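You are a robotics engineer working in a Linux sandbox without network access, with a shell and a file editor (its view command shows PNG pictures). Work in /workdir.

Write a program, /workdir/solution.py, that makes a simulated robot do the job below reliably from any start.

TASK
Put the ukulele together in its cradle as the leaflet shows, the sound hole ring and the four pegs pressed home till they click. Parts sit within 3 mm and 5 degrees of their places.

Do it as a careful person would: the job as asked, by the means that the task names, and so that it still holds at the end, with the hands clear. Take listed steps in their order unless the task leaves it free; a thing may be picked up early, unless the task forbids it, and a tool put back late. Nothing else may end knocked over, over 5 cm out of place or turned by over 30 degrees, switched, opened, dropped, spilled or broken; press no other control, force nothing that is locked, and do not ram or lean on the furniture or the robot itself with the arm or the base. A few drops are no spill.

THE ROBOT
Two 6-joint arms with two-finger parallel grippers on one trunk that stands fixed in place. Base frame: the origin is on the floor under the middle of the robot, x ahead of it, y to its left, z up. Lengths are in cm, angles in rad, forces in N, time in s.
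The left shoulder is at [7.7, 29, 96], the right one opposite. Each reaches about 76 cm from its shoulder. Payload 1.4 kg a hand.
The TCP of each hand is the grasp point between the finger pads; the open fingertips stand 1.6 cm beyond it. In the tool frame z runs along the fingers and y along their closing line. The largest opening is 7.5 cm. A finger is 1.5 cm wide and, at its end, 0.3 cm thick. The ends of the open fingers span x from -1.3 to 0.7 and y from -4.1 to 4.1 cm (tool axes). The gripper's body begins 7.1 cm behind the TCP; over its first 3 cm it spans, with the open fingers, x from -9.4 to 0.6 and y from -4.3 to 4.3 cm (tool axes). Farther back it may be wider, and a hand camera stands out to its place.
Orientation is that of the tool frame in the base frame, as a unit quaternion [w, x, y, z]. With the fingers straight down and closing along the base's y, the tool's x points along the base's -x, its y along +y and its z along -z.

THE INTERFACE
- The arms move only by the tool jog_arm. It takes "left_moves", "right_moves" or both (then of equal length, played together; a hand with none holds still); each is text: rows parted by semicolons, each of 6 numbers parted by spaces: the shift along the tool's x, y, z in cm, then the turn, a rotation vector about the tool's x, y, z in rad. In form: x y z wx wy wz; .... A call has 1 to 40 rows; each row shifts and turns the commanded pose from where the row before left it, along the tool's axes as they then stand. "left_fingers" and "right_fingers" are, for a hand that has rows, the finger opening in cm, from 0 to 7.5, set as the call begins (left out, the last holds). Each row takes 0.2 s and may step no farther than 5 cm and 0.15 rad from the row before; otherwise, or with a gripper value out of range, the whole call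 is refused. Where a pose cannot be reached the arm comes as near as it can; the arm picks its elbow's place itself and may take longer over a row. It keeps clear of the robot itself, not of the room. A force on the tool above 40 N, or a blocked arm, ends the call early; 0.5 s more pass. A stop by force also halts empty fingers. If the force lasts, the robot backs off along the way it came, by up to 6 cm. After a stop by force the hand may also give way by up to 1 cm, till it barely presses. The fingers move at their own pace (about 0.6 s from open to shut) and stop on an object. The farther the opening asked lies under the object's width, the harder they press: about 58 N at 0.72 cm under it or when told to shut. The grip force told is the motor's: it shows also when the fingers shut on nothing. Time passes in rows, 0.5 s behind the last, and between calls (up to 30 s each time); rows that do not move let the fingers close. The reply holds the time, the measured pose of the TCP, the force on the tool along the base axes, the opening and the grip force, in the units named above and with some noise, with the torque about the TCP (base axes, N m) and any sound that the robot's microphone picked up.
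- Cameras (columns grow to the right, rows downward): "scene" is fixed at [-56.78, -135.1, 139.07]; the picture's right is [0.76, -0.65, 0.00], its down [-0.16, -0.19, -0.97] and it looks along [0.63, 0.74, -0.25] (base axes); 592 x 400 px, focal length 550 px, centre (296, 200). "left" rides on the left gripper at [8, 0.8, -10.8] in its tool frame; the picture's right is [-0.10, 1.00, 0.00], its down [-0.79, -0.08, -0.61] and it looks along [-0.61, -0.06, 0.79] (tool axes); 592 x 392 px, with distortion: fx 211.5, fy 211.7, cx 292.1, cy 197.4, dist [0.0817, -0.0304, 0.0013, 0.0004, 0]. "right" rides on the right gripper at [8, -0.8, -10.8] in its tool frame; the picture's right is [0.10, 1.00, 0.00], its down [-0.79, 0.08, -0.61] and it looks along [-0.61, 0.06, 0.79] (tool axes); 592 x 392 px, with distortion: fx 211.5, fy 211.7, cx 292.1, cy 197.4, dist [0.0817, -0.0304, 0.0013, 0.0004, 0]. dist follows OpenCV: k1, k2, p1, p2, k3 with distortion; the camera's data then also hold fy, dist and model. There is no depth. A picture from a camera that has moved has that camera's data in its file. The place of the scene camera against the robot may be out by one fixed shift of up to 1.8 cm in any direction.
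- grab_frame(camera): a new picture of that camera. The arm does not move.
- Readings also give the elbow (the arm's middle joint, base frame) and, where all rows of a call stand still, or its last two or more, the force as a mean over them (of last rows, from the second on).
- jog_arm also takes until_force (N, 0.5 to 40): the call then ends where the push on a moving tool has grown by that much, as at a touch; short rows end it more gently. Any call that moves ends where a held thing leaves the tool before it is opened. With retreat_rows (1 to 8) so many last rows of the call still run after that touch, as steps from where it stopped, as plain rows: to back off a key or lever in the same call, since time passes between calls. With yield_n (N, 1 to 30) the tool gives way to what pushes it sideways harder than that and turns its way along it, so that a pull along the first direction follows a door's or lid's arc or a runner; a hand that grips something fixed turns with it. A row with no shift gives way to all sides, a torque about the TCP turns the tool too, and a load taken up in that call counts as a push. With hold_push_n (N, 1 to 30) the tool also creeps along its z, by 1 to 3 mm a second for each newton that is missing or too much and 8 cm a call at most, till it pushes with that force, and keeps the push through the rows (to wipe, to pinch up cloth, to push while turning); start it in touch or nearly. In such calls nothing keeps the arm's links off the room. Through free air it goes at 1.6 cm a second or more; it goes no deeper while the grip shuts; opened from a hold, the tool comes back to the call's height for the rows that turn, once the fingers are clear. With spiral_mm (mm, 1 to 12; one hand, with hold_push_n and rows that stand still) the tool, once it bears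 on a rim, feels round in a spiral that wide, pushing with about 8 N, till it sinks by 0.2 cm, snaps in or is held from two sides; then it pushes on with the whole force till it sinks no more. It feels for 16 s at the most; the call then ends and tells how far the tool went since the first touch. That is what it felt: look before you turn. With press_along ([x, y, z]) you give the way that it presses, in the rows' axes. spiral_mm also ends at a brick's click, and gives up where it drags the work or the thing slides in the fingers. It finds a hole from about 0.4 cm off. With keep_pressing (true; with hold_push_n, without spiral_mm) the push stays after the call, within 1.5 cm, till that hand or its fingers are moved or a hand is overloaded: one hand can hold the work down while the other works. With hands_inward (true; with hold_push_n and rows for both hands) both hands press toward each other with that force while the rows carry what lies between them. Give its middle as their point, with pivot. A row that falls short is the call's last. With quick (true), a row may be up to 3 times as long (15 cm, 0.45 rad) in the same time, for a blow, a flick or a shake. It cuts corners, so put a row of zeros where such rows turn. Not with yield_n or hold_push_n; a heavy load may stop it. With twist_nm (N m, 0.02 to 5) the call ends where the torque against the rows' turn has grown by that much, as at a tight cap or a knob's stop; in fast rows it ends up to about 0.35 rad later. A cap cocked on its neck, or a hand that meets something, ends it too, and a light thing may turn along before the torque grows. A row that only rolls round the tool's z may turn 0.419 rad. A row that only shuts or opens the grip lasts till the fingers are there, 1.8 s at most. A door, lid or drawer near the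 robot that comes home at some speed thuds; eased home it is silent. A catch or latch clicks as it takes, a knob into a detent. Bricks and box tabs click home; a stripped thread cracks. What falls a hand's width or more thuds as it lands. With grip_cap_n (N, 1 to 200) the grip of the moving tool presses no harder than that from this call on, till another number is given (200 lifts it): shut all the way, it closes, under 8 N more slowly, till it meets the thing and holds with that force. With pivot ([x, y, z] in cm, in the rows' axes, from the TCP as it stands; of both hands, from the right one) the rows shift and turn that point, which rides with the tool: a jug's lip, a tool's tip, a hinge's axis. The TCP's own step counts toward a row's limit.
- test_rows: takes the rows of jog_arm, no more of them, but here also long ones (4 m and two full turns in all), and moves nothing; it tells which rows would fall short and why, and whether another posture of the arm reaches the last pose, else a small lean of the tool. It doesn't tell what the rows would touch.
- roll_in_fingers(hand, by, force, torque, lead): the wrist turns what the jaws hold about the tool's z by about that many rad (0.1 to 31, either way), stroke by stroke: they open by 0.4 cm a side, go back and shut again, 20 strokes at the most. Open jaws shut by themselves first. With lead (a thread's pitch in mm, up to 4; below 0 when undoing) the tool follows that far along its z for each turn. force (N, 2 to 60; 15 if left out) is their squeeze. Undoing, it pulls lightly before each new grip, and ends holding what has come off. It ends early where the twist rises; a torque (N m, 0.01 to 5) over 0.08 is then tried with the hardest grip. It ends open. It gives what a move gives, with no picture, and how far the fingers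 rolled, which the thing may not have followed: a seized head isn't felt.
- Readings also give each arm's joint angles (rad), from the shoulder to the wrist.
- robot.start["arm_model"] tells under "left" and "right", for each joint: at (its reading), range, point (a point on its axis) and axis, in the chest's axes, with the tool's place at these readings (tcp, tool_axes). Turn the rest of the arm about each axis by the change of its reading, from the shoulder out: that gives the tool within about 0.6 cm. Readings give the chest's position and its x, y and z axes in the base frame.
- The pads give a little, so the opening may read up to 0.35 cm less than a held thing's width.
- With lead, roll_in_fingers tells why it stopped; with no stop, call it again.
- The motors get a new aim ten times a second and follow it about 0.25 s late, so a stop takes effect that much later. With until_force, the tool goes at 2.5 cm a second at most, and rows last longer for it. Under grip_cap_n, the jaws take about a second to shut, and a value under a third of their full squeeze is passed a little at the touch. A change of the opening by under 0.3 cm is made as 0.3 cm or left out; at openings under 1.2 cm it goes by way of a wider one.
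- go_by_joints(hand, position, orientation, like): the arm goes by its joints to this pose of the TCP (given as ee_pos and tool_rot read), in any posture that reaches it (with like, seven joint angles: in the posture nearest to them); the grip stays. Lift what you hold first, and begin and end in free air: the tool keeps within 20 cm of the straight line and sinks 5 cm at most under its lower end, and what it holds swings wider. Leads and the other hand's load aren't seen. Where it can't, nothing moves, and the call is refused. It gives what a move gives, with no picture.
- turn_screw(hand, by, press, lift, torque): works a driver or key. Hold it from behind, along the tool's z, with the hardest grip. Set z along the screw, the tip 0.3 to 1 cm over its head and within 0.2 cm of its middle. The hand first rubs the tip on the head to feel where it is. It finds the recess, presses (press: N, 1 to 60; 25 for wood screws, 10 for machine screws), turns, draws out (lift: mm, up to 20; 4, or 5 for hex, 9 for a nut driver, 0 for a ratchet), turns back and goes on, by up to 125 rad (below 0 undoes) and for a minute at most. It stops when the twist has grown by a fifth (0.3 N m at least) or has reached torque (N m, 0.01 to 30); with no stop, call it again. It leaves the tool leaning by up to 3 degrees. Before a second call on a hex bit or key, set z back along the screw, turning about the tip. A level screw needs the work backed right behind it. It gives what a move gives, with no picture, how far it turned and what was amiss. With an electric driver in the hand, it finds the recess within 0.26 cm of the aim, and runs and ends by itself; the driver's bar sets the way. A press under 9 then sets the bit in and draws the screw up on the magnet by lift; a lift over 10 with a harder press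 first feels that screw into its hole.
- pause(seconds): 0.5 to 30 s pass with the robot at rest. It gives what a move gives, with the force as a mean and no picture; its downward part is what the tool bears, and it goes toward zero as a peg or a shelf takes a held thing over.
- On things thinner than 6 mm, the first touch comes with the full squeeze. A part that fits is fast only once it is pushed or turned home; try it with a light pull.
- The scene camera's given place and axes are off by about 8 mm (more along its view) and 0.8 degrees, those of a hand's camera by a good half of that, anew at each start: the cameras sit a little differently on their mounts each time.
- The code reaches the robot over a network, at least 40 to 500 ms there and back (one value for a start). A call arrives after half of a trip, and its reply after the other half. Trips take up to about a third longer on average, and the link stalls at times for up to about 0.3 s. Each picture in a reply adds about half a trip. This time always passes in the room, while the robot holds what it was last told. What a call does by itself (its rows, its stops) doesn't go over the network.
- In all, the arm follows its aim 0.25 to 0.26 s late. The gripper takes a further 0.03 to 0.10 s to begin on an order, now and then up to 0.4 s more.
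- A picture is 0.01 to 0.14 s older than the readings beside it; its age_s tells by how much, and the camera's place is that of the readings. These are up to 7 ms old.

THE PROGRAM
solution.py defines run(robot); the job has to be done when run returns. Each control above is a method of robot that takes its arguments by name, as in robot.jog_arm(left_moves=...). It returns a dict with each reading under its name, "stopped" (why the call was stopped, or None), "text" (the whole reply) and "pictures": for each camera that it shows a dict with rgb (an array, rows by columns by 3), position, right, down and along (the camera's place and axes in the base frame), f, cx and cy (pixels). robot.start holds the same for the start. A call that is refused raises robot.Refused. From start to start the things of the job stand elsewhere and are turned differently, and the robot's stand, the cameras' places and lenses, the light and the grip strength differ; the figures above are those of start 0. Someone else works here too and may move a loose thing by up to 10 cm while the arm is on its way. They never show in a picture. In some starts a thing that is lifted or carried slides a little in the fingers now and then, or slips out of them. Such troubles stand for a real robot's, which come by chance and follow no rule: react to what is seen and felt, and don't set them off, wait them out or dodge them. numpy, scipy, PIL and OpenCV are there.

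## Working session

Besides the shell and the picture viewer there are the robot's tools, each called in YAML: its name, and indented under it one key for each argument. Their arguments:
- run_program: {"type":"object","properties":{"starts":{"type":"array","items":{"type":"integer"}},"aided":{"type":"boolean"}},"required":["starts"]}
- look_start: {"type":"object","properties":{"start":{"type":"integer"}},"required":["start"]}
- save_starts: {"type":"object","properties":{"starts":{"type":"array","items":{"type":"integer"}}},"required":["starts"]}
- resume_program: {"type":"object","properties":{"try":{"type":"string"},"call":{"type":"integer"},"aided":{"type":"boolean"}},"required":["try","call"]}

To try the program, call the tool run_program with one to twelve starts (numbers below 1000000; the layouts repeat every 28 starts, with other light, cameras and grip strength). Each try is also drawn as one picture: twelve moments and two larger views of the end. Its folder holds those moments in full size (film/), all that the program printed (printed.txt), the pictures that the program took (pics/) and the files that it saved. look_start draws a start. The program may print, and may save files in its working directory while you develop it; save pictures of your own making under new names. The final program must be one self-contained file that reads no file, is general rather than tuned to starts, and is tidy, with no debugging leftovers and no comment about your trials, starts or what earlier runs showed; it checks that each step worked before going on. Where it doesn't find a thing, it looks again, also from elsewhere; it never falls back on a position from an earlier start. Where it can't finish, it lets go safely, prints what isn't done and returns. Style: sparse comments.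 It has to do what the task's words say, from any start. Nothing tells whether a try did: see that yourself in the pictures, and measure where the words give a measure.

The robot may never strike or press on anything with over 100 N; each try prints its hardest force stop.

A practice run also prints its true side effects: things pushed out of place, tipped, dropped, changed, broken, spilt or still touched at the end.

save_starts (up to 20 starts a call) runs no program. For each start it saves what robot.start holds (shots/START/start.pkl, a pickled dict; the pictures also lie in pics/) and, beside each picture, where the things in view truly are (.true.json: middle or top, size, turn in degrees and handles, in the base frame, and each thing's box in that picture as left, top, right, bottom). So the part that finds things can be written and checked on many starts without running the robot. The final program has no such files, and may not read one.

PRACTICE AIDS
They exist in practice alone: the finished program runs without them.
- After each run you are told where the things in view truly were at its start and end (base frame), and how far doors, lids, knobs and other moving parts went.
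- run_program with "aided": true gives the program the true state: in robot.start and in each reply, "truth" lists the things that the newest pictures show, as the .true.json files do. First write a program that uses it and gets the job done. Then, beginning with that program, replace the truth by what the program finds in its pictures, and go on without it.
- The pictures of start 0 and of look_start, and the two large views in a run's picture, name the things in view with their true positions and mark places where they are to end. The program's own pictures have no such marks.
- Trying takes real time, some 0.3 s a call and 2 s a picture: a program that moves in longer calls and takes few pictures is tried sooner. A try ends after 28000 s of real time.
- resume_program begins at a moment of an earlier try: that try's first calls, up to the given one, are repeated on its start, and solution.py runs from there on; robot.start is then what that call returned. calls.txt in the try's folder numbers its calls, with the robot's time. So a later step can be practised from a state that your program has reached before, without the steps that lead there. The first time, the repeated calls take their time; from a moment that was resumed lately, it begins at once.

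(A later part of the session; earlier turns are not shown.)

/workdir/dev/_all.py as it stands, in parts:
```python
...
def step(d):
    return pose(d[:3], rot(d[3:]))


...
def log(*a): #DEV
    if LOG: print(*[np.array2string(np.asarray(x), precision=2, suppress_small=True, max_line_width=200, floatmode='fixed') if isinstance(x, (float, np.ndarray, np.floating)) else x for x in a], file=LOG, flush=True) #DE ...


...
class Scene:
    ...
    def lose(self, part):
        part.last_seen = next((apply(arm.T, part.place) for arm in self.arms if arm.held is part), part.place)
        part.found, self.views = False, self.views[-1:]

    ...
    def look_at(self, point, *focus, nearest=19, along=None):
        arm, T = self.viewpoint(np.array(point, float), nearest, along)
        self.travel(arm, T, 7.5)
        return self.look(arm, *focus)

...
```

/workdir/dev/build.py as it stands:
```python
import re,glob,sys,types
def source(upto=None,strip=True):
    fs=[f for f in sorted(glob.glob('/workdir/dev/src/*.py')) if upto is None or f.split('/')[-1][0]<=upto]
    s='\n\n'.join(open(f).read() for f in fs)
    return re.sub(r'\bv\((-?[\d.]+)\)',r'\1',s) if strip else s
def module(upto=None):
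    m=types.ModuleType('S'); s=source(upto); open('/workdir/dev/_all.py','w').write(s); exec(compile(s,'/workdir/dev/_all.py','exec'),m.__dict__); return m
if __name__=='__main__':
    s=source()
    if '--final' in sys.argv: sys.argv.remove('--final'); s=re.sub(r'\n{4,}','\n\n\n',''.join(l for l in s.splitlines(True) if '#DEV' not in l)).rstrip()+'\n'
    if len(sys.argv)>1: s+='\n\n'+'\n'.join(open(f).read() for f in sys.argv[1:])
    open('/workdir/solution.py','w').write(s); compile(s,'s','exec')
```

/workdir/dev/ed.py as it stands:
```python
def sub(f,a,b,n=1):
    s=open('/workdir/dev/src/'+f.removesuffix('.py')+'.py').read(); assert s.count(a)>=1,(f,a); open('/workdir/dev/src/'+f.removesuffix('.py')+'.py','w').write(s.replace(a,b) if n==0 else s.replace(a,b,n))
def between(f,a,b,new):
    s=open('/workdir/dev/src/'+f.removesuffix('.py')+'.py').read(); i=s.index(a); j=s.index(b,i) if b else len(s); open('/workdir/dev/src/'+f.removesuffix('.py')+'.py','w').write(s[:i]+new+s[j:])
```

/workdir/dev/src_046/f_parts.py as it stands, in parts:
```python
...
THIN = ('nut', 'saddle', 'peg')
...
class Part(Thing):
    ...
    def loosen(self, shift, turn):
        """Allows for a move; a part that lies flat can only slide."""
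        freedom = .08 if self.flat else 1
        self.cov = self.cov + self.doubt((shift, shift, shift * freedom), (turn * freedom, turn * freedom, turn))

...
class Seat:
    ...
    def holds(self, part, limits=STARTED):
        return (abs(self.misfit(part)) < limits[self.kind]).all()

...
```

```bash
cd /workdir/dev; awk '/^CHECKPOINT 6/,/^CHECKPOINT 7/' ../runs/046_start42/log.txt | grep '^caught\|^levelled\|^wipe\|^insert\|  held\|gripped' | cut -c1-130; awk '/^CHECKPOINT 3/,/^CHECKPOINT 4/' ../runs/046_start42/log.txt | grep -v '  settle\|snap' | sed 's/\(T\[[^T]*\)T.*/\1/' | cut -c1-160 | sed -n 8,75p
```

```text
gripped ring 5.60 5.47 [-0.01 -0.04  0.04 -0.01  0.10  0.07]
  held [ 0.02  0.01  0.08  0.42 -0.40  0.07] [-11.04  20.52   3.32] [-0.06  0.43] T[41.7, 37.9, 78.2] y-95.0 t1 T[48.3, -9.5, 78.7
  held [-0.00 -0.03 -0.01 -0.04 -0.07 -0.14] [ 0.01 -3.30  7.88] [-0.26  1.11] T[50.5, 13.3, 82.8] y-127.0 t0 T[48.3, -9.5, 78.7] 
  held [ 0.00  0.00 -0.00  0.18  0.01 -0.11] [ 0.07 -3.63  6.57] [0.11 0.21] T[50.5, 13.0, 81.5] y-127.0 t1 T[48.3, -9.5, 78.7] y-
caught True 0.49 [ 0.04 -0.36  0.00] T[50.4, 13.1, 80.9] y-126.0 t8 T[48.3, -9.5, 78.7] y-95.0 t0
levelled 0.38 [-0.03 -0.14  0.00] T[50.4, 13.1, 80.9] y-126.0 t1 T[48.3, -9.5, 78.7] y-95.0 t0
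wipe 0 True 0.68 0.63 [ 0.08 -0.10 -0.00] T[50.5, 13.1, 80.9] y-126.0 t1 T[48.3, -9.5, 78.7] y-95.0 t0
caught True 0.62 [-0.02  0.20 -0.00] T[50.5, 13.2, 81.0] y-126.0 t7 T[48.3, -9.5, 78.7] y-95.0 t0
levelled 0.38 [ 0.01 -0.11  0.00] T[50.4, 13.2, 80.9] y-126.0 t2 T[48.3, -9.5, 78.7] y-95.0 t0
wipe 1 True 0.68 0.57 [ 0.03 -0.08  0.00] T[50.4, 13.2, 80.9] y-126.0 t2 T[48.3, -9.5, 78.7] y-95.0 t0
insert ring 0 False 0.57 [ 0.03 -0.08  0.00] T[50.4, 13.2, 80.9] y-126.0 t2 T[48.3, -9.5, 78.7] y-95.0 t0
  held [-0.00 -0.00 -0.00  0.08 -0.04 -0.20] [-0.06 -3.28  6.52] [-0.04 -0.02] T[50.4, 13.4, 81.5] y-127.0 t1 T[48.3, -9.5, 78.7] 
caught True 0.57 [-0.01 -0.29 -0.00] T[50.4, 13.1, 80.9] y-127.0 t8 T[48.3, -9.5, 78.7] y-95.0 t0
levelled 0.47 [-0.04 -0.13 -0.00] T[50.4, 13.2, 80.8] y-127.0 t1 T[48.3, -9.5, 78.7] y-95.0 t0
wipe 0 True 0.77 0.68 [-0.08 -0.05 -0.00] T[50.4, 13.2, 81.0] y-127.0 t1 T[48.3, -9.5, 78.7] y-95.0 t0
caught True 0.63 [-0.07  0.19  0.00] T[50.4, 13.3, 80.9] y-127.0 t6 T[48.3, -9.5, 78.7] y-95.0 t0
levelled 0.44 [-0.06 -0.11 -0.00] T[50.4, 13.2, 80.9] y-127.0 t3 T[48.3, -9.5, 78.7] y-95.0 t0
wipe 1 True 0.77 0.59 [-0.03  0.02  0.00] T[50.4, 13.3, 80.9] y-128.0 t3 T[48.3, -9.5, 78.7] y-95.0 t0
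insert ring 1 True 0.59 [-0.03  0.02  0.00] T[50.4, 13.3, 80.9] y-128.0 t3 T[48.3, -9.5, 78.7] y-95.0 t0
  refit neck 0.66 0.87 0.99
  adv 1.67 0 0.00 [ 0.05 -0.07  0.02] [-16.42 -19.56   5.05] [-0.09  0.09  0.18] T[31.6, -14.0, 77.2] y-95.0 t0
  adv 1.18 0.45 -0.03 [-0.20  0.18 -0.05] [-16.66 -19.43   4.52] [ 0.35  0.26 -0.29] T[31.6, -14.0, 77.2] y-95.0 t0
  adv 0.87 0.45 0.11 [ 0.12 -0.04  0.01] [-16.34 -19.74   4.28] [-0.19 -0.02 -0.13] T[31.6, -14.0, 77.2] y-95.0 t0
  adv 0.45 0.45 0.13 [ 0.13 -0.18  0.05] [-16.33 -19.99   3.90] [-0.17 -0.39  0.04] T[31.6, -14.0, 77.2] y-95.0 t0
  adv -0.22 0.45 -0.09 [-0.13  0.23 -0.06] [-16.59 -19.75   3.15] [ 0.40  0.55 -0.15] T[31.6, -14.0, 77.2] y-95.0 t0
gripped neck 4.31 4.27 [ 0.05 -0.02 -0.07  0.01  0.13 -0.04]
look left 0.84 [-0.02 -0.04  0.15  0.14 -0.03 -0.17] body 0.75 8 neck 0.74 165
  held [ 0.04  0.02  0.10  0.09  0.44 -0.17] [-16.78 -31.90   4.63] [-1.12  0.98] T[31.3, -13.6, 79.5] y-95.0 t1 
travel left (np.int64(4), 0, 3) [  0.00 -13.51  11.63]
look left 0.91 [-0.20 -0.07  0.23  0.04 -0.14 -0.03] body 0.95 130 neck 0.63 172 bridge 0.98 166
  held [-0.00  0.10 -0.00  1.57  0.03 -0.14] [  0.03 -26.47   9.17] [0.15 1.02] T[48.5, -9.5, 83.7] y-95.0 t3 
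  refit neck 0.63 0.93 0.97
look left 0.86 [-0.06  0.09 -0.16 -0.15 -0.02  0.03] body 0.93 144 neck 0.73 171 bridge 0.93 132
  held [ 0.00  0.02  0.02  2.09  0.04 -0.07] [  0.11 -26.07   7.98] [0.24 2.12] T[48.6, -9.3, 82.9] y-95.0 t2 
  adv 0.27 0 0.00 [-0.03  0.04 -0.00] [ -0.26 -11.39   6.25] [0.16 0.09 0.01] T[48.4, -9.4, 84.1] y-95.0 t3 
  adv 0.32 0.20 0.25 [ 0.03  0.01 -0.00] [ -0.20 -11.42   6.30] [0.05 0.02 0.05] T[48.4, -9.5, 84.2] y-95.0 t3 
  adv 0.20 0.40 0.34 [ 0.13 -0.03  0.00] [ -0.10 -11.46   6.19] [-0.14 -0.06  0.13] T[48.5, -9.5, 84.1] y-95.0 t3 
  adv -0.19 0.60 0.14 [-0.01  0.02 -0.00] [ -0.24 -11.41   5.79] [ 0.08  0.04 -0.07] T[48.4, -9.4, 83.7] y-95.0 t3 
  adv 4.64 0 0.00 [-0.01  0.02 -0.00] [ -0.24 -11.41   5.79] [ 0.08  0.04 -0.07] T[48.4, -9.4, 83.7] y-95.0 t3 
  adv 4.41 0.20 -0.03 [-0.03  0.03 -0.00] [ -0.26 -11.40   5.56] [ 0.12  0.05 -0.08] T[48.4, -9.4, 83.4] y-95.0 t3 
  adv 4.38 0.20 0.13 [-0.02  0.02 -0.00] [ -0.25 -11.41   5.53] [ 0.01  0.00 -0.10] T[48.4, -9.4, 83.4] y-95.0 t3 
  adv 4.32 0.40 0.28 [-0.04  0.03 -0.00] [ -0.27 -11.40   5.47] [-0.30 -0.15  0.02] T[48.4, -9.4, 83.5] y-95.0 t3 
  adv 4.25 0.60 0.40 [ 0.01  0.06 -0.00] [ -0.22 -11.37   5.40] [-0.43 -0.06 -0.06] T[48.5, -9.5, 83.5] y-95.0 t3 
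  adv 4.23 0.20 0.58 [ 0.02  0.04 -0.00] [ -0.20 -11.39   5.38] [-0.09  0.06 -0.02] T[48.4, -9.5, 83.4] y-95.0 t3 
  adv 4.22 0.40 0.77 [ 0.09 -0.01  0.00] [ -0.14 -11.44   5.37] [-0.14  0.06  0.05] T[48.4, -9.5, 83.4] y-95.0 t3 
  wip 0.68 0.03 [-0.07  0.07  4.32] [ -0.22 -11.27   5.77] [-0.06  0.16 -0.00] T[48.4, -9.4, 83.7] y-95.0 t3 
  wip 0.50 0.00 [-0.03  0.03  4.70] [ -0.05 -11.19   6.15] [-0.31  0.06 -0.10] T[48.6, -9.3, 84.1] y-95.0 t3 
  wip 0.41 0.06 [-0.08  0.08  4.63] [ -0.03 -11.08   6.08] [0.11 0.29 0.15] T[48.6, -9.2, 84.0] y-95.0 t3 
  wip 0.20 0 [ 0.01 -0.01  4.51] [  0.20 -11.01   5.96] [-0.04  0.25  0.13] T[48.8, -9.1, 83.9] y-95.0 t3 
  wip 0.05 0.00 [-0.06  0.06  4.48] [  0.24 -10.84   5.93] [ 0.02  0.13 -0.15] T[49.0, -9.0, 83.9] y-95.0 t3 
  wip -0.06 0.04 [-0.09  0.09  4.34] [  0.29 -10.73   5.79] [ 0.14  0.20 -0.30] T[49.1, -8.9, 83.8] y-95.0 t3 
  wip 0.70 0.06 [0.54 0.00 4.20] [  0.56 -10.83   5.65] [-0.18  0.15 -0.48] T[49.3, -9.0, 83.6] y-95.0 t3 
  wip 0.61 0.12 [0.38 0.00 4.19] [  0.40 -10.92   5.64] [ 0.14  0.17 -0.58] T[49.2, -9.0, 83.6] y-95.0 t3 
  wip 0.45 0.11 [0.44 0.00 4.25] [  0.46 -11.09   5.71] [ 0.06  0.14 -0.38] T[49.2, -9.2, 83.7] y-95.0 t3 
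  wip 0.30 0.11 [0.39 0.00 4.19] [  0.40 -11.23   5.64] [ 0.16  0.14 -0.29] T[49.0, -9.3, 83.6] y-95.0 t3 
  wip 0.20 0.16 [0.24 0.00 4.20] [  0.26 -11.34   5.65] [ 0.26  0.17 -0.38] T[48.9, -9.5, 83.6] y-95.0 t3 
  wip -0.01 0.10 [0.22 0.00 4.25] [  0.23 -11.55   5.70] [ 0.21  0.12 -0.29] T[48.9, -9.6, 83.7] y-95.0 t3 
  twist 1.50 4.03 [ 0.17 -0.35  0.00] T[49.2, -9.7, 83.3] y-94.0 t3 
  twist 3.00 4.10 [ 0.18 -0.39  0.00] T[49.4, -9.7, 83.3] y-92.0 t3 
  twist 1.50 4.35 [ 0.11 -0.31  0.00] T[49.1, -9.6, 83.6] y-93.0 t3 
  twist 0.00 4.17 [ 0.11 -0.31  0.00] T[48.8, -9.6, 83.5] y-95.0 t3 
  twist -1.50 4.07 [ 0.26 -0.36  0.00] T[48.5, -9.6, 83.3] y-96.0 t3 
  twist -3.00 4.07 [ 0.24 -0.35  0.00] T[48.2, -9.5, 83.3] y-97.0 t3 
  twist -1.50 4.08 [ 0.20 -0.31  0.00] T[48.4, -9.6, 83.2] y-96.0 t3 
  twist 0.00 4.07 [ 0.15 -0.34  0.00] T[48.7, -9.6, 83.2] y-95.0 t3 
insert neck 0 False 4.20 [ 0.39 -0.40  0.00] T[48.8, -9.7, 83.3] y-95.0 t3 
look left 0.86 [-0.06  0.03 -0.01 -0.03 -0.08  0.03] body 0.95 131 neck 0.70 169 bridge 0.92 108
  held [ 0.01  0.04  0.03  0.83  0.01 -0.11] [ -0.04 -26.27   8.14] [-0.00  0.86] T[48.4, -9.5, 83.1] y-95.0 t1 
  refit neck 0.70 0.94 1.00
  adv 0.15 0 0.00 [-0.01 -0.04 -0.00] [  0.23 -11.46   6.13] [-0.19 -0.08  0.13] T[48.6, -9.6, 84.1] y-95.0 t5 
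  adv 0.45 0.15 0.45 [ 0.12 -0.15  0.00] [  0.36 -11.57   6.43] [-0.20 -0.31  0.12] T[48.8, -9.7, 84.6] y-95.0 t5 
  adv 0.35 0.35 0.55 [ 0.12 -0.08  0.00] [  0.36 -11.50   6.33] [-0.12 -0.24  0.01] T[48.7, -9.6, 84.5] y-95.0 t5 
  adv -0.25 0.55 0.16 [-0.02  0.20  0.00] [  0.22 -11.22   5.74] [-0.02  0.37 -0.11] T[48.6, -9.4, 83.7] y-95.0 t4 
  adv 4.59 0 0.00 [-0.02  0.20  0.00] [  0.22 -11.22   5.74] [-0.02  0.37 -0.11] T[48.6, -9.4, 83.7] y-95.0 t4 
  adv 4.54 0.20 0.15 [-0.13 -0.01 -0.00] [  0.11 -11.43   5.69] [ 0.27 -0.19 -0.12] T[48.5, -9.5, 83.8] y-95.0 t4 
  adv 4.54 0.40 0.35 [ 0.16 -0.05  0.00] [  0.39 -11.47   5.69] [-0.28 -0.21  0.05] T[48.8, -9.6, 83.8] y-95.0 t5 
  adv 4.24 0.60 0.25 [0.09 0.08 0.00] [  0.32 -11.34   5.39] [-0.28  0.23  0.06] T[48.7, -9.5, 83.4] y-95.0 t5 
  adv 4.21 0.20 0.42 [0.05 0.06 0.00] [  0.29 -11.37   5.36] [-0.20  0.15  0.06] T[48.7, -9.5, 83.4] y-95.0 t5 
  adv 4.19 0.40 0.60 [0.09 0.03 0.00] [  0.32 -11.39   5.34] [-0.23  0.11  0.06] T[48.7, -9.5, 83.4] y-95.0 t5 
  wip 0.29 0 [0.06 0.06 4.25] [ -0.03 -11.01   5.70] [ 0.51  0.69 -0.22] T[48.5, -9.1, 83.5] y-95.0 t4 
  wip 0.05 0 [0.08 0.08 4.16] [ -0.19 -10.83   5.61] [ 0.50  0.71 -0.33] T[48.3, -9.0, 83.4] y-95.0 t3 
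  wip -0.12 0 [0.08 0.08 4.15] [ -0.30 -10.72   5.60] [ 0.52  0.71 -0.28] T[48.2, -8.8, 83.4] y-95.0 t3 
  wip 0.82 0.06 [-0.46  0.00  4.24] [ -0.44 -10.72   5.69] [ 1.13  0.82 -0.81] T[48.2, -8.8, 83.5] y-95.0 t3 
  wip 0.74 0.14 [-0.45  0.00  4.27] [ -0.44 -10.80   5.72] [ 1.28  0.82 -0.98] T[48.2, -8.9, 83.6] y-95.0 t3 
  wip 0.61 0.15 [-0.53  0.00  4.27] [ -0.51 -10.93   5.71] [ 1.37  0.83 -0.81] T[48.1, -9.0, 83.5] y-95.0 t3 
  wip 0.50 0.19 [-0.61  0.00  4.25] [ -0.59 -11.04   5.70] [ 1.45  0.83 -0.80] T[48.0, -9.1, 83.5] y-95.0 t3 
  wip 0.27 0.11 [-0.65  0.00  4.21] [ -0.63 -11.28   5.66] [ 1.50  0.46 -0.88] T[47.9, -9.3, 83.6] y-95.0 t3 
```

```bash
cd /workdir/dev; export PYTHONPATH=.:$PYTHONPATH; python - <<'E'
from ed import sub
sub('j_job',"""            part.put_off += 1
            part.loosen(.5, 5)
            self.look_at(part.place, part)
            raise""","""            part.put_off += 1
            part.loosen(.5, 5)
            self.look_at(part.place, part)
            if part.name in THIN and part.put_off % 3 == 0:  # it may be something else that looks like the part
                part.not_at.append(part.place)
                self.lose(part)
            raise""")
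sub('j_job',"""            if seen and seat.holds(part):
                return False""","""            if seen and seat.holds(part) and not part.seat:
                return False""")
sub('j_job',"""            if all(seat.part for seat in self.seats):
                return

    def finish""","""            if all(seat.part for seat in self.seats) or max(arm.time for arm in self.arms) > PATIENCE:
                return

    def finish""")
sub('j_job',"""CLICKING = ('ring', 'peg')
""","""CLICKING = ('ring', 'peg')
PATIENCE = 4500  # s after which no further round is begun
""")
sub('j_job',"""                log('TROUBLE', step.__name__, trouble) #DEV
                reason = trouble""","""                log('TROUBLE', step.__name__, trouble) #DEV
                print('Held up at %d s: %s' % (max(arm.time for arm in self.arms), trouble))
                reason = trouble""")
sub('d_arm',"""        self.opening = reply[self.name + '_opening']
""","""        self.time, self.opening = reply['time_s'], reply[self.name + '_opening']
""")
E
cat src/f_parts.py; sed -n 75,230p src/g_space.py
```

```text
# ---------------------------------------------------------------- the kit

PADS = np.array([0, 0, 1.2])
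THIN = ('nut', 'saddle', 'peg')
HALF_TURNS = [pose(turn=rot(np.pi * axis)) for axis in (0 * Z, Z, X, Y)]
RESTING = {kind: [rot(angle * DEG * X) for angle in dict(neck=[5], nut=[0, 90], saddle=[0, 90]).get(kind, [0])] for kind in SHAPES}
# A peg lies on its rest, or its button has slid off to one side.
PEG_LIES = [np.eye(4)] + [turned_about(-1.2 * X, rot(side * 8 * DEG * Z) @ rot(-6 * DEG * Y) @ rot(side * 72 * DEG * X)) for side in (-1, 1)]
HOLDERS = dict(neck=[pose((-16.5, -17.95, NECK_DEPTH))], fretboard=[pose((-18, 19.41, .8))], nut=[pose((-3.5, 20.5, .75))],
               saddle=[pose((4, 20.5, .75))], peg=[pose((x, -44.4, 1.6), rot(np.pi / 2 * Z)) @ T for T in PEG_LIES for x in PEG_RESTS])
NUT_TILT = 8 * DEG * X
FIRM = dict(peg=(.04, .35), nut=(.08, 2.5))  # how little these slide in the fingers from picture to picture
SYMMETRIES = dict(ring=[pose(turn=rot(a * DEG * Z)) for a in range(0, 360, 15)], peg=HALF_TURNS[::2], nut=HALF_TURNS[:2], saddle=HALF_TURNS[:2])


class Part(Thing):
    def __init__(self, kind):
        super().__init__(kind, SHAPES[kind])
        self.found, self.flat, self.handled, self.seat = False, False, False, None
        self.last_seen, self.not_at, self.tried, self.put_off = None, [], [], 0
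        self.middle = (self.shape.low + self.shape.high) / 2

    def doubt(self, shift, turn, upright=True):
        """Covariance of the pose from deviations about the part's middle, in the axes it is given in or its own."""
        R = self.T[:3, :3].T if upright else np.eye(3)
        A = np.block([[R, np.cross(np.eye(3), self.middle) @ R], [np.zeros((3, 3)), R]])
        return A @ spread(shift, turn) @ A.T

    def loosen(self, shift, turn):
        """Allows for a move; a part that lies flat can only slide."""
        freedom = .08 if self.flat else 1
        self.cov = self.cov + self.doubt((shift, shift, shift * freedom), (turn * freedom, turn * freedom, turn))

    def slide(self, shift, turn):
        """Covariance of the pose of a part that may have slid between the pads."""
        R = self.T[:3, :3].T
        A = np.block([[R, R @ np.cross(np.eye(3), PADS - self.T[:3, 3])], [np.zeros((3, 3)), R]])
        return A @ spread((shift, .03, shift), (.6, turn, .6)) @ A.T

    def expect(self, watched):
        """Allows for what the part may have done since the last picture."""
        if self.riding:
            self.cov = self.slide(*FIRM[self.name]) if self.name in FIRM else self.cov + self.slide(.1, 4)
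        elif self.name == 'body':
            self.move_to(step(.7 * gap(np.eye(4), self.T) * (1, 1, 0, 0, 0, 1)))
            self.cov = spread((.1, .1, .01), (.03, .1, 1)) if watched else spread((.05, .05, .01), (.03, .05, .2))
        elif self.seat:
            yaw = np.clip(gap(self.seat.T, self.T)[5], -3 * DEG, 3 * DEG)
            self.move_to(self.seat.T @ pose(turn=rot(yaw * Z)))
            self.cov = spread((.04, .08, .03), (.2, .6, 2) if watched else (.15, .5, .3))
        else:
            self.loosen(*((.1, 1.) if watched else (.02, .2)))

    @property
    def points(self):
        return apply(self.T, self.shape.points)

    @property
    def place(self):
        return apply(self.T, self.middle)

    def floor(self):
        """The height of the board or the table, if all of the part is over one of them."""
        over = (abs(self.points[:, :2] - (-6.5, -14)) < (16, 40)).all(1)
        return 0 if over.all() else None if over.any() else TABLE_Z


# How far a part may seem off its place, along the seat's axes and in degrees: to be home, and to be on its way there.
HOME = dict(fretboard=(.4, .45, .22, 3), nut=(.16, .3, .2, 10), bridge=(.35, .35, .22, 4), saddle=(.35, .3, .2, 8))
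STARTED = dict(neck=(1, .6, 3, 9), fretboard=(.25, .3, .42, 3), nut=(1.6, .25, .4, 12), ring=(.3, .3, .75, 7),
               bridge=(.25, .25, .42, 5), saddle=(.25, .2, .4, 8), peg=(4.5, .8, .8, 20))


class Seat:
    """Where a part belongs on its carrier. It goes in along `way` and engages `entry` cm before it is home.
    `probes` are the points of the part that have to meet. `felt` tells that it was felt or heard to go home."""

    def __init__(self, kind, carrier, T, entry, probes, way=-Z):
        self.kind, self.carrier, self.local, self.entry = kind, carrier, T, entry
        self.probes, self.local_way = np.array(probes, float), way
        self.part, self.felt, self.presses = None, False, 0

    @property
    def T(self):
        return self.carrier.T @ self.local

    @property
    def way(self):
        return self.T[:3, :3] @ self.local_way

    def turn_of(self, T):
        """Of the ways round that the part may sit, the nearest to a pose."""
        return min(SYMMETRIES.get(self.kind, [np.eye(4)]), key=lambda turn: norm(gap(self.T @ turn, T)[3:]))

    def misfit(self, part):
        """How far a part's middle is off its place along the seat's axes, and by how many degrees it is turned."""
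        angles = gap(self.T @ self.turn_of(part.T), part.T)[3:] * (1, 1, self.kind != 'ring')
        return np.r_[apply(inv(self.T), part.place) - part.middle, norm(angles) / DEG]

    def holds(self, part, limits=STARTED):
        return (abs(self.misfit(part)) < limits[self.kind]).all()

    def hanging(self, peg):
        """The pose of a peg that sits in this hole as deep as it seems to, drooping a little."""
        left = -self.misfit(peg)[0]
        droop = np.interp(left, (2.2, 2.85, 3.3), (1, 5, 9)) * DEG
        return self.T @ turned_about(-3.8 * X, rot(-droop * Y)) @ pose(-left * X) @ self.turn_of(peg.T)


def seats_of(body, neck, bridge):
    """In the leaflet's order."""
    seats = [Seat('neck', body, pose((0, -12, TOP)), NECK_DEPTH, [(0, 0, -NECK_DEPTH), (0, 1.5, -NECK_DEPTH)]),
             Seat('fretboard', neck, pose(), .52, [(0, y, 0) for y in NECK_PINS]),
             Seat('nut', neck, pose((0, np.mean(GROOVE), -.32)), .84, [(-1.8, 0, 0), (1.8, 0, 0)]),
             Seat('ring', body, pose((0, SOUND_HOLE_Y, TOP)), .78, [(0, 0, -.78)]),
             Seat('bridge', body, pose((0, BRIDGE_PIN[1], TOP)), .52, [(-BRIDGE_PIN[0], 0, 0), (BRIDGE_PIN[0], 0, 0)]),
             Seat('saddle', bridge, pose((0, -.51, .3)), .5, [(-2.2, 0, 0), (2.2, 0, 0)])]
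    for k in (0, 2, 1, 3):
        T = pose((0, PEG_HOLES[k], PEG_HOLE_Z)) @ HALF_TURNS[k % 2] @ pose((4.38 - HEAD_HALF) * X)
        seats.append(Seat('peg', neck, T, 4.38, [(0, 0, 0)], X))
    return seats


class Grasps:
    """Poses of the tool in a part's axes, with the part's width between the pads, a cost, the part's axis that
    points up, and whether the grasp serves to fit the part. The hand may approach askew, with a wider span:
    the closing fingers then turn a light part in line."""

    def __init__(self, kind):
        self.rows = []
        getattr(self, kind)()
        self.T, self.approach, self.width, self.span, self.cost, self.up, self.final = map(np.array, zip(*self.rows))

    def add(self, centre, closing, width, height, bite, cost=0., tilts=(0,), tilt_cost=0., up=Z, final=True, watch=None,
            skew=np.eye(4), spare=0.):
        """Grasps across a section of the part; the fingers end `bite` below its top, lean about
        their closing line and may be tilted about the part's length. The camera should stand toward `watch`."""
        pad = np.array([(x, 0, z) for z in np.linspace(-1, 1.5, 26) for x in np.linspace(-.6 - .86 * (1.5 - z), .6, 15)])
        for y, tilt, lean in itertools.product((closing, -closing), sorted({s * t for t in tilts for s in (-1, 1)}), np.arange(-60, 61, 7.5)):
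            B = np.array([np.cross(up, y), y, -up]).T @ rot(tilt * DEG * X)
            c, s, turned = np.cos(tilt * DEG), abs(np.sin(tilt * DEG)), pad @ rot(lean * DEG * Y).T
            depth = turned[:, 2] - turned[:, 2].max() + bite
            shift = (-turned[(depth > 0) & (depth < height), 0].mean(), 0, (width * s - height * c) / 2 + bite - turned[:, 2].max())
            T = pose(centre + B @ shift, B @ rot(lean * DEG * Y))
            unseen = 0 if watch is None else max(9 - (apply(T, (8, 0, -10.8)) - centre) @ watch, 0)
            across, total = width * c + height * s, cost + tilt_cost * abs(tilt) + (lean / 55) ** 2 + .2 * unseen
            self.rows.append((T, skew @ T, across, across + spare, total, up, final))

    def neck(self):
        for y in (-2, -3, -4.5, -6, -9, -12):
            self.add((0, y, -.35), X, 4.4 + .044 * y, .7, 1.2, .25 * abs(y + 2), (0, 7), .12, watch=Y)

    def fretboard(self):
        for y in (-2.5, -5, -7.5, -10, -12.5):
            self.add((0, y, .26), X, 4.38 + .046 * y, .52, .38, .1 * abs(y + 7.5), (0, 7), .08)

    def strip(self, length, thickness, bite):
        middle = itertools.product([0], (0, 15, -15, 30, -30), (0, 12, -12, 24, -24, 36, -36))
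        ends = itertools.product((length / 3, -length / 3), (0, 15, -15), (24, -24, 36, -36))
        for x, yaw, tilt in (*middle, *ends):
            self.add((x, 0, .55), Y, thickness, 1.1, bite, .08 * abs(yaw) + .06 * abs(tilt), final=not x,
                     skew=turned_about((x, 0, .75), rot(yaw * DEG * Z) @ rot(tilt * DEG * X)), spare=.025 * abs(yaw) + .006 * abs(tilt))
        self.add((0, 0, .55), X, length, 1.1, .6, 1., final=length > 4)
        for up, flip in itertools.product((Y, -Y), (0, np.pi)):
            for yaw in (0, 8, -8):
                self.add((0, 0, .92), X, length, thickness, thickness - .02, 1. + .15 * abs(yaw), up=up, final=False,
                         skew=turned_about(.55 * Z, rot((flip + yaw * DEG) * Y)), spare=.02 * abs(yaw))
        for up, yaw in itertools.product((Y, -Y), (0, 15, -15, 30, -30)):
            self.add((0, 0, .55), Z, 1.1, thickness, thickness - .02, 1. + .08 * abs(yaw), up=up, final=False,
                     skew=turned_about(.55 * Z, rot(yaw * DEG * Y)), spare=.025 * abs(yaw))

    def nut(self):
        self.strip(3.6, .51, .27)

    def saddle(self):
        self.strip(4.4, .3, .42)

    def ring(self):
        for a in range(0, 180, 15):
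            self.add((0, 0, .16), rot(a * DEG * Z)[0], 5.6, .32, .6)

    def bridge(self):
        self.add((0, 0, .4), Y, 2.18, .8, .62)
        self.add((0, 0, .4), X, 6.8, .8, .62, 2.)
        for x in (-1.6, 1.6):
            self.add((x, 0, .4), Y, 2.18, .8, .62, .6)

    def peg(self):
        self.add((-6.3, 0, 0), Y, 1.9, .64, .62)
        self.add((-3.1, 0, 0), Y, .65, .65, .62, 3., (0, 12, 24, 36), .02, final=False)
        for up, tilt in itertools.product((Y, -Y), (0, 15, -15, 30, -30)):
            self.add((-6.3, 0, 0), Z, .63, 1.9, .65, 1. + .03 * abs(tilt), up=up, final=False,
                     skew=pose(turn=rot(tilt * DEG * X)), spare=.025 * abs(tilt))


GRASPS = {kind: Grasps(kind) for kind in SHAPES if kind != 'body'}
        opened = lambda p: place(p[:, :3] + np.multiply.outer(opening * np.ones(len(T)) / 2, np.outer(p[:, 3], Y)))
        wrist = place(-TOOL[None])
        ahead = unit((wrist - shoulder(arm.side) - arm.errors[:3]) * (1, 1, 0))
        ahead = unit(np.cross(np.cross(T[:, None, :3, 2], ahead), T[:, None, :3, 2]))
        motors = [wrist + reach * ahead + 4 * d for reach in (0, 6) for d in (-Z, X, -X, Y, -Y)]
        hull = np.concatenate([opened(HULL), *motors], 1)
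        at_trunk = (abs(hull[..., :2] - arm.errors[:2]) < TRUNK).all(-1).any(-1)
        return np.minimum(self.clear(self.fine, np.concatenate([opened(TIPS), place(load)], 1)), self.clear(self.coarse, hull)) * ~at_trunk


# ---------------------------------------------------------------- planning

GAP, HOVER = .6, 5.5
FINGERTIPS, TIP = np.array([(0, 0, 1.2)]), np.array([.6, 0, 1.49])
# Fixtures by which a hand can hold the board: the fingertips' place, the width, a cost.
HANDLES = dict(left=[((x, 20.5, .25), 1.6, cost) for x, cost in ((-4.6, .1), (-3.5, 0), (-2.4, .1), (2.8, .3), (4, .3))] + [((-18, 19.5, .2), 1., .8)],
               right=[((x, -27, z), 2.09, .2 * abs(x)) for x in (-1.5, 0, 1.5) for z in (1.8, 2.6)] + [((-16.5, -33, 1.), 2.04, 0)] +
                     [((x + .5, -45.62, .25), .84, -1.5) for x in PEG_RESTS[:2]])
HAND_LINES = (20, -27)
CRAMPED = np.array([np.inf, 2.2, 1, .3, 0])
Route = collections.namedtuple('Route', 'cost arm grasp target')


def opening_for(width, gap=GAP):
    return np.minimum(width + 2 * gap, 7.5)


def strain(arm, poses, checks=()):
    """Cost of holding each of many stacks of tool poses; infinite out of reach or in collision."""
    slack = np.min([leeway(arm.joints(T)) for T in poses], 0)
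    cost = np.where(slack > .02, 14 * np.maximum(.35 - slack, 0) ** 2, np.inf)
    for space, T, opening in checks:
        able = np.isfinite(cost)
        cost[able] += CRAMPED[space.room(arm, T[able], np.broadcast_to(opening, cost.shape)[able])] / len(checks)
    return cost


def strain_lying(arm, grasps, chosen, T, space=None, taking=True):
    """Cost of the chosen grasps on a part that lies at T (one pose or many)."""
    tool = T[..., None, :, :] @ (grasps.approach if taking else grasps.T)[chosen]
    checks = [(space, backed(tool, d), opening_for(grasps.span[chosen])) for d in ((0, 1.2) if space else ())]
    return strain(arm, [tool, backed(tool, HOVER), moved(tool, 2.5 * Z)], checks)


def strain_seated(arm, seat, space):
    """For each grasp, the least cost of fitting the part with it, and the part's turn in the seat for that."""
    grasps, turns = GRASPS[seat.kind], np.array(SYMMETRIES.get(seat.kind, [np.eye(4)]))
    tool = (seat.T @ turns)[:, None] @ grasps.T
    ends = [moved(tool, -d * seat.way) for d in (dict(ring=.6, peg=.9).get(seat.kind, .28), seat.entry + 1)]
    opening = opening_for(grasps.width, .35)
    leant = (seat.T @ pose(turn=rot(NUT_TILT * (seat.kind == 'nut'))) @ turns)[:, None] @ grasps.T
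    cost = strain(arm, [tool, leant, ends[1], backed(ends[0], 3)], [(space, T, opening) for T in ends])
    cost[:, ~grasps.final] = np.inf
    return cost.min(0), turns[cost.argmin(0)]


def free_spots(part, space, turn):
    """Poses in which the part can be put down on the board, and what it costs that they are cramped."""
    points = (part.shape.points - part.middle) @ turn.T
    height = -points[:, 2].min()
    spots = np.array([pose((x, y, height), rot(a * DEG * Z) @ turn) @ pose(-part.middle)
                      for x in np.arange(-19, -8, 2) for y in np.arange(-40, 23, 3) for a in range(0, 360, 30)])
    points = part.shape.points[::1 + len(points) // 150] @ np.swapaxes(spots[:, :3, :3], 1, 2) + spots[:, None, :3, 3]
    on_board = (abs(points[..., :2] - (-13.75, -14)) < (7.75, 39)).all((1, 2))
    room = space.clear(space.coarse, points + 1.25 * Z) * (space.clear(space.fine, points + .1 * Z) == 4) * on_board
    return spots[room > 0], CRAMPED[room[room > 0]] / 2


def lies_on_side(part):
    return part.name in THIN and abs(part.T[2, 2]) < .6


def laid(part):
    """How a part is turned when it is put down. A peg held on edge is leant, so that it topples when let go."""
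    angle = np.sign(part.T[2, 1]) * (60 if part.name == 'peg' else 90) * DEG
    return rot(angle * X) if lies_on_side(part) else RESTING[part.name][0]


def plan(arms, part, seat, space, later=None):
    """The best next move of a part: into its seat, or to a spot on the board from which that is easier.

    With `later`, the arms as they will stand to the board when the part is fitted, it is always to a spot.
    """
    grasps = GRASPS[part.name]
    on_floor = part.points[:, 2].min() < .3
    usable = (grasps.up @ part.T[2, :3] > .6) & (on_floor | (part.T[2, 2] < .97) | (grasps.span == grasps.width))
    if part.name == 'nut' and not on_floor:
        usable &= grasps.width < 3  # by its ends it would take the fretboard along
    upright = np.flatnonzero(usable)
    take, fit, routes = {}, {}, [Route(np.inf, None, None, None)]
    for arm, fitter in zip(arms, later or arms):
        tried = sum(1.2 * (norm(grasps.approach - grasps.approach[k]).sum(1) < 1.2) for other, k in part.tried if other is arm)
        take[arm] = np.full(len(grasps.T), np.inf)
        take[arm][upright] = (grasps.cost + tried)[upright] + strain_lying(arm, grasps, upright, part.T, space)
        cost, turns = strain_seated(fitter, seat, space)
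        k = (take[arm] + cost).argmin()
        routes += [] if later else [Route(take[arm][k] + cost[k], arm, k, (seat, turns[k]))]
        fit[fitter] = cost + grasps.cost + np.where(grasps.up[:, 2] > .6, 0, np.inf)
    best = min(routes, key=lambda route: route.cost)
    if best.cost < 3.5 or seat.holds(part) and (np.isfinite(best.cost) or part.name == 'peg'):
        return best

    def leg(costs, spots, space=None):
        table = np.full((len(spots), len(arms), len(grasps.T)), np.inf)
        for k, (arm, cost) in enumerate(costs.items()):
            chosen = np.argsort(cost)[:60]
            table[:, k, chosen] = cost[chosen] + strain_lying(arm, grasps, chosen, spots, space, False)
        return table.reshape(len(spots), len(arms) * len(grasps.T))

    ways = [(RESTING[part.name][0], fit)]
    if lies_on_side(part) and part.name == 'peg':
        ways = [(laid(part), fit)]
    elif lies_on_side(part):
        raising = (grasps.up @ part.T[2, :3] > .6) & (grasps.T[:, 2, 2] < -.75) & (grasps.width > 3) & (grasps.span == grasps.width)
        ways.append((laid(part), dict.fromkeys(arms, np.where(raising, 8, np.inf))))
    for turn, onward in ways:
        spots, extra = free_spots(part, space, turn)
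        lying = spots @ pose(turn=turn.T) if part.name == 'peg' else spots
        extra = extra + 2.5 + .004 * norm(part.place - spots[:, :3, :3] @ part.middle - spots[:, :3, 3])
        first = np.argsort(extra + leg(take, spots).min(1) + leg(onward, lying).min(1).clip(0, 20))[:80]
        put, total = leg(take, spots[first], space), extra[first] + leg(onward, lying[first], space).min(1).clip(0, 20)
        for spot, costs, rest in zip(spots[first], put, total):
            k, grasp = divmod(costs.argmin(), len(grasps.T))
            routes.append(Route(costs.min() + rest, arms[k], grasp, spot))
    return min(routes, key=lambda route: route.cost)


def vice(side, lean, aside, span, free, opening, height=.58):
    """The tool's pose, in the axes of a peg's seat, with one fingertip `free` beyond the drooping button and the other
    at a height over the shaft, in the slot of the head. `span` is the distance from the slot's wall to the button's end."""
    low = np.interp(span - BUTTON_TO_SLOT, (2.2, 2.9, 3.4), (.25, .62, 1))
    slope = np.arcsin((height / np.cos(lean * DEG) + low) / opening)
    R = rot(-slope * Y) @ np.array([side * Y, side * X, -Z]).T @ rot(lean * DEG * Y)
    return pose((BUTTON_TO_SLOT - 7.3 - span - free, 0, -low) + R @ (aside, side * opening / 2, -1.55), R)


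def undoing(before, after):
    """The level move that takes a pair of points back to where they were."""
    turn = np.cross(unit(after[0] - after[1]), unit(before[0] - before[1]))
    return pose(before.mean(0), rot(turn)) @ pose(-after.mean(0))


def plan_haul(arm, shifts, space):
    """The best hold on the board for sliding it along x by two shifts: its cost, shift, pose and width."""
    shift_at = np.poly1d(np.polyfit(HAND_LINES, shifts, 1))
    options = [(shift_at(place[1]), pose(place - R @ TIP, R), width, cost) for place, width, cost in HANDLES[arm.name]
               for R in (leaning(0, lean * DEG) for lean in range(10, 50, 5))]
    shifts, poses, widths, costs = map(np.array, zip(*options))
    ends = np.array([moved(T, shift * X) for T, shift in zip(poses, shifts)])
    costs = costs - 6 * poses[:, 2, 2] + strain(arm, [backed(T, d) for T in (poses, ends) for d in (0, 3)],
                                                [(space, T, opening_for(widths)) for T in (poses, backed(poses, 1.2))])
    return [values[costs.argmin()] for values in (costs, shifts, poses, widths)]
```

```bash
cd /workdir/dev; export PYTHONPATH=.:$PYTHONPATH; python - <<'E'
from ed import sub
sub('j_job',"if part.name in THIN and part.put_off % 3 == 0:","if part.name in THIN and not part.handled and part.put_off % 3 == 0:")
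E
echo "{'all':dict(also=('neck',),troubles=11)}" > cfg.txt; python build.py run_a.py; (sleep 4500; for d in /workdir/runs/047_start*; do touch $d/STOP; done) >/dev/null 2>&1 &
```

```text
(no output)
```

run_program:
  starts: [31,47]
  aided: true

```text
start 31: the program ran to its end; ended at 1371 s after 910 calls; force stops 1, the hardest at 41 N; side effects: uk board is still touched; uk saddle is still touched; picture: runs/047_start31/film.png
truly, at the start (base frame, cm): ukulele neck middle [41.5, -24.2, 77.2], turned -90.0 degrees; ukulele fretboard middle [40.0, 20.0, 76.0], turned -90.0 degrees; ebony string nut middle [54.5, 28.5, 76.2], turned -90.0 degrees; ukulele bridge middle [48.0, -24.5, 75.4], turned -168.0 degrees; bridge saddle middle [69.4, 25.5, 74.1], turned 12.0 degrees; sound hole ring middle [54.6, 35.3, 75.1], turned -153.0 degrees; friction peg middle [51.3, -40.0, 76.5], turned 0.0 degrees; friction peg middle [55.5, -40.0, 76.5], turned 0.0 degrees; friction peg middle [59.7, -40.0, 76.5], turned 0.0 degrees; friction peg middle [63.9, -40.0, 76.5], turned 0.0 degrees; blue patch plug middle [60.5, 42.4, 74.7], turned -90.0 degrees; red patch plug middle [60.5, 46.6, 74.7], turned -90.0 degrees; blue patch plug middle [60.5, 38.2, 74.7], turned -90.0 degrees; red patch plug middle [60.5, 50.8, 74.7], turned -90.0 degrees; yellow patch plug middle [60.5, -50.2, 74.7], turned -90.0 degrees; yellow patch plug middle [60.5, -54.4, 74.7], turned -90.0 degrees
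truly, at the end (base frame, cm): ukulele neck middle [45.6, -19.3, 78.7], turned -95.0 degrees; ukulele fretboard middle [46.2, -12.4, 80.8], turned -95.0 degrees; ebony string nut middle [45.2, -23.2, 80.8], turned -95.0 degrees; ukulele bridge middle [48.7, 11.9, 81.0], turned -96.0 degrees; bridge saddle middle [32.3, 19.8, 76.1], turned 55.0 degrees; sound hole ring middle [47.8, 3.3, 80.3], turned -92.0 degrees; friction peg middle [36.7, -40.1, 76.5], turned -5.0 degrees; friction peg middle [40.9, -40.5, 76.5], turned -5.0 degrees; friction peg middle [45.1, -40.9, 76.5], turned -5.0 degrees; friction peg middle [49.1, -41.3, 76.5], turned -5.0 degrees; ukulele body middle [48.1, 6.8, 78.0], turned -96.0 degrees; ukulele work board middle [40.2, -6.3, 76.9], turned -96.0 degrees; red patch plug middle [60.5, 46.6, 74.7], turned -90.0 degrees; red patch plug middle [60.5, 50.8, 74.7], turned -90.0 degrees
Held up at 434 s: a pose is out of reach of the left arm
Held up at 1079 s: the left arm was stopped: out of reach
Held up at 1116 s: the left arm was stopped: stopped in row 2 (left hand): the force on the tool passed its limit at 41 N (the readings are from after the stop); the commanded pose is now the measured one
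Held up at 1241 s: the saddle cannot be put down there
Held up at 1260 s: the saddle cannot be put down there
Checking the work so far, since the saddle cannot be put down there
Held up at 1276 s: the saddle cannot be put down there
Held up at 1288 s: the saddle cannot be put down there
Held up at 1303 s: the saddle cannot be put down there
Held up at 1319 s: the saddle cannot be put down there
Held up at 1335 s: the saddle cannot be put down there
Held up at 1355 s: the saddle cannot be put down there

start 47: the program ran to its end; ended at 1729 s after 954 calls; force stops 1, the hardest at 40 N; side effects: none; picture: runs/047_start47/film.png
truly, at the start (base frame, cm): ukulele neck middle [47.6, -4.9, 76.2], turned -168.0 degrees; ukulele fretboard middle [35.0, 30.0, 76.0], turned -90.0 degrees; ebony string nut middle [49.5, 38.5, 76.2], turned -90.0 degrees; ukulele bridge middle [38.9, 8.9, 75.4], turned 175.0 degrees; bridge saddle middle [66.6, 25.7, 74.5], turned -15.0 degrees; sound hole ring middle [48.1, 43.8, 75.4], turned 162.0 degrees; friction peg middle [46.3, -30.0, 76.5], turned 0.0 degrees; friction peg middle [50.5, -30.0, 76.5], turned 0.0 degrees; friction peg middle [54.7, -30.0, 76.5], turned 0.0 degrees; friction peg middle [58.9, -30.0, 76.5], turned 0.0 degrees; ukulele work board middle [46.5, 4.0, 76.9], turned -90.0 degrees; blue patch plug middle [55.5, 48.2, 74.7], turned -90.0 degrees; blue patch plug middle [55.5, 52.4, 74.7], turned -90.0 degrees; red patch plug middle [55.5, 56.6, 74.7], turned -90.0 degrees; ukulele body middle [53.0, 18.0, 78.0], turned -90.0 degrees; red patch plug middle [55.5, 60.8, 74.7], turned -90.0 degrees
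truly, at the end (base frame, cm): ukulele neck middle [44.7, -8.7, 78.7], turned -95.0 degrees; ukulele fretboard middle [45.3, -1.8, 80.8], turned -95.0 degrees; ebony string nut middle [44.3, -12.6, 80.8], turned -95.0 degrees; bridge saddle middle [66.6, 25.7, 74.5], turned -15.0 degrees; friction peg middle [36.0, -29.7, 76.5], turned -4.0 degrees; friction peg middle [40.2, -30.0, 76.5], turned -4.0 degrees; friction peg middle [44.4, -30.4, 76.5], turned -4.0 degrees; friction peg middle [48.5, -30.8, 76.5], turned -4.0 degrees; ukulele body middle [46.9, 17.3, 78.0], turned -95.0 degrees; blue patch plug middle [55.5, 48.2, 74.7], turned -90.0 degrees; blue pedal lead middle [66.4, 50.3, 74.3]; blue patch plug middle [55.5, 52.4, 74.7], turned -90.0 degrees; ukulele kit leaflet middle [78.0, -4.9, 87.3], turned -87.0 degrees; red patch plug middle [55.5, 56.6, 74.7], turned -90.0 degrees; ukulele work board middle [39.1, 4.2, 76.9], turned -95.0 degrees; red pedal lead middle [66.4, 58.7, 74.3]
Held up at 164 s: the board is still far off
Held up at 439 s: the right arm was stopped: stopped in row 2 (right hand): the force on the tool passed its limit at 40 N (the readings are from after the stop); the commanded pose is now the measured one
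Held up at 1108 s: the saddle cannot be taken
Held up at 1115 s: the saddle cannot be taken
Held up at 1122 s: the saddle cannot be taken
Held up at 1232 s: the saddle cannot be taken
Checking the work so far, since the saddle cannot be taken
Held up at 1291 s: the saddle cannot be taken
Held up at 1297 s: the saddle cannot be taken
Held up at 1496 s: the saddle cannot be taken
Held up at 1507 s: the saddle cannot be taken
Checking the work so far, since the saddle cannot be taken
Held up at 1611 s: the saddle cannot be taken
```

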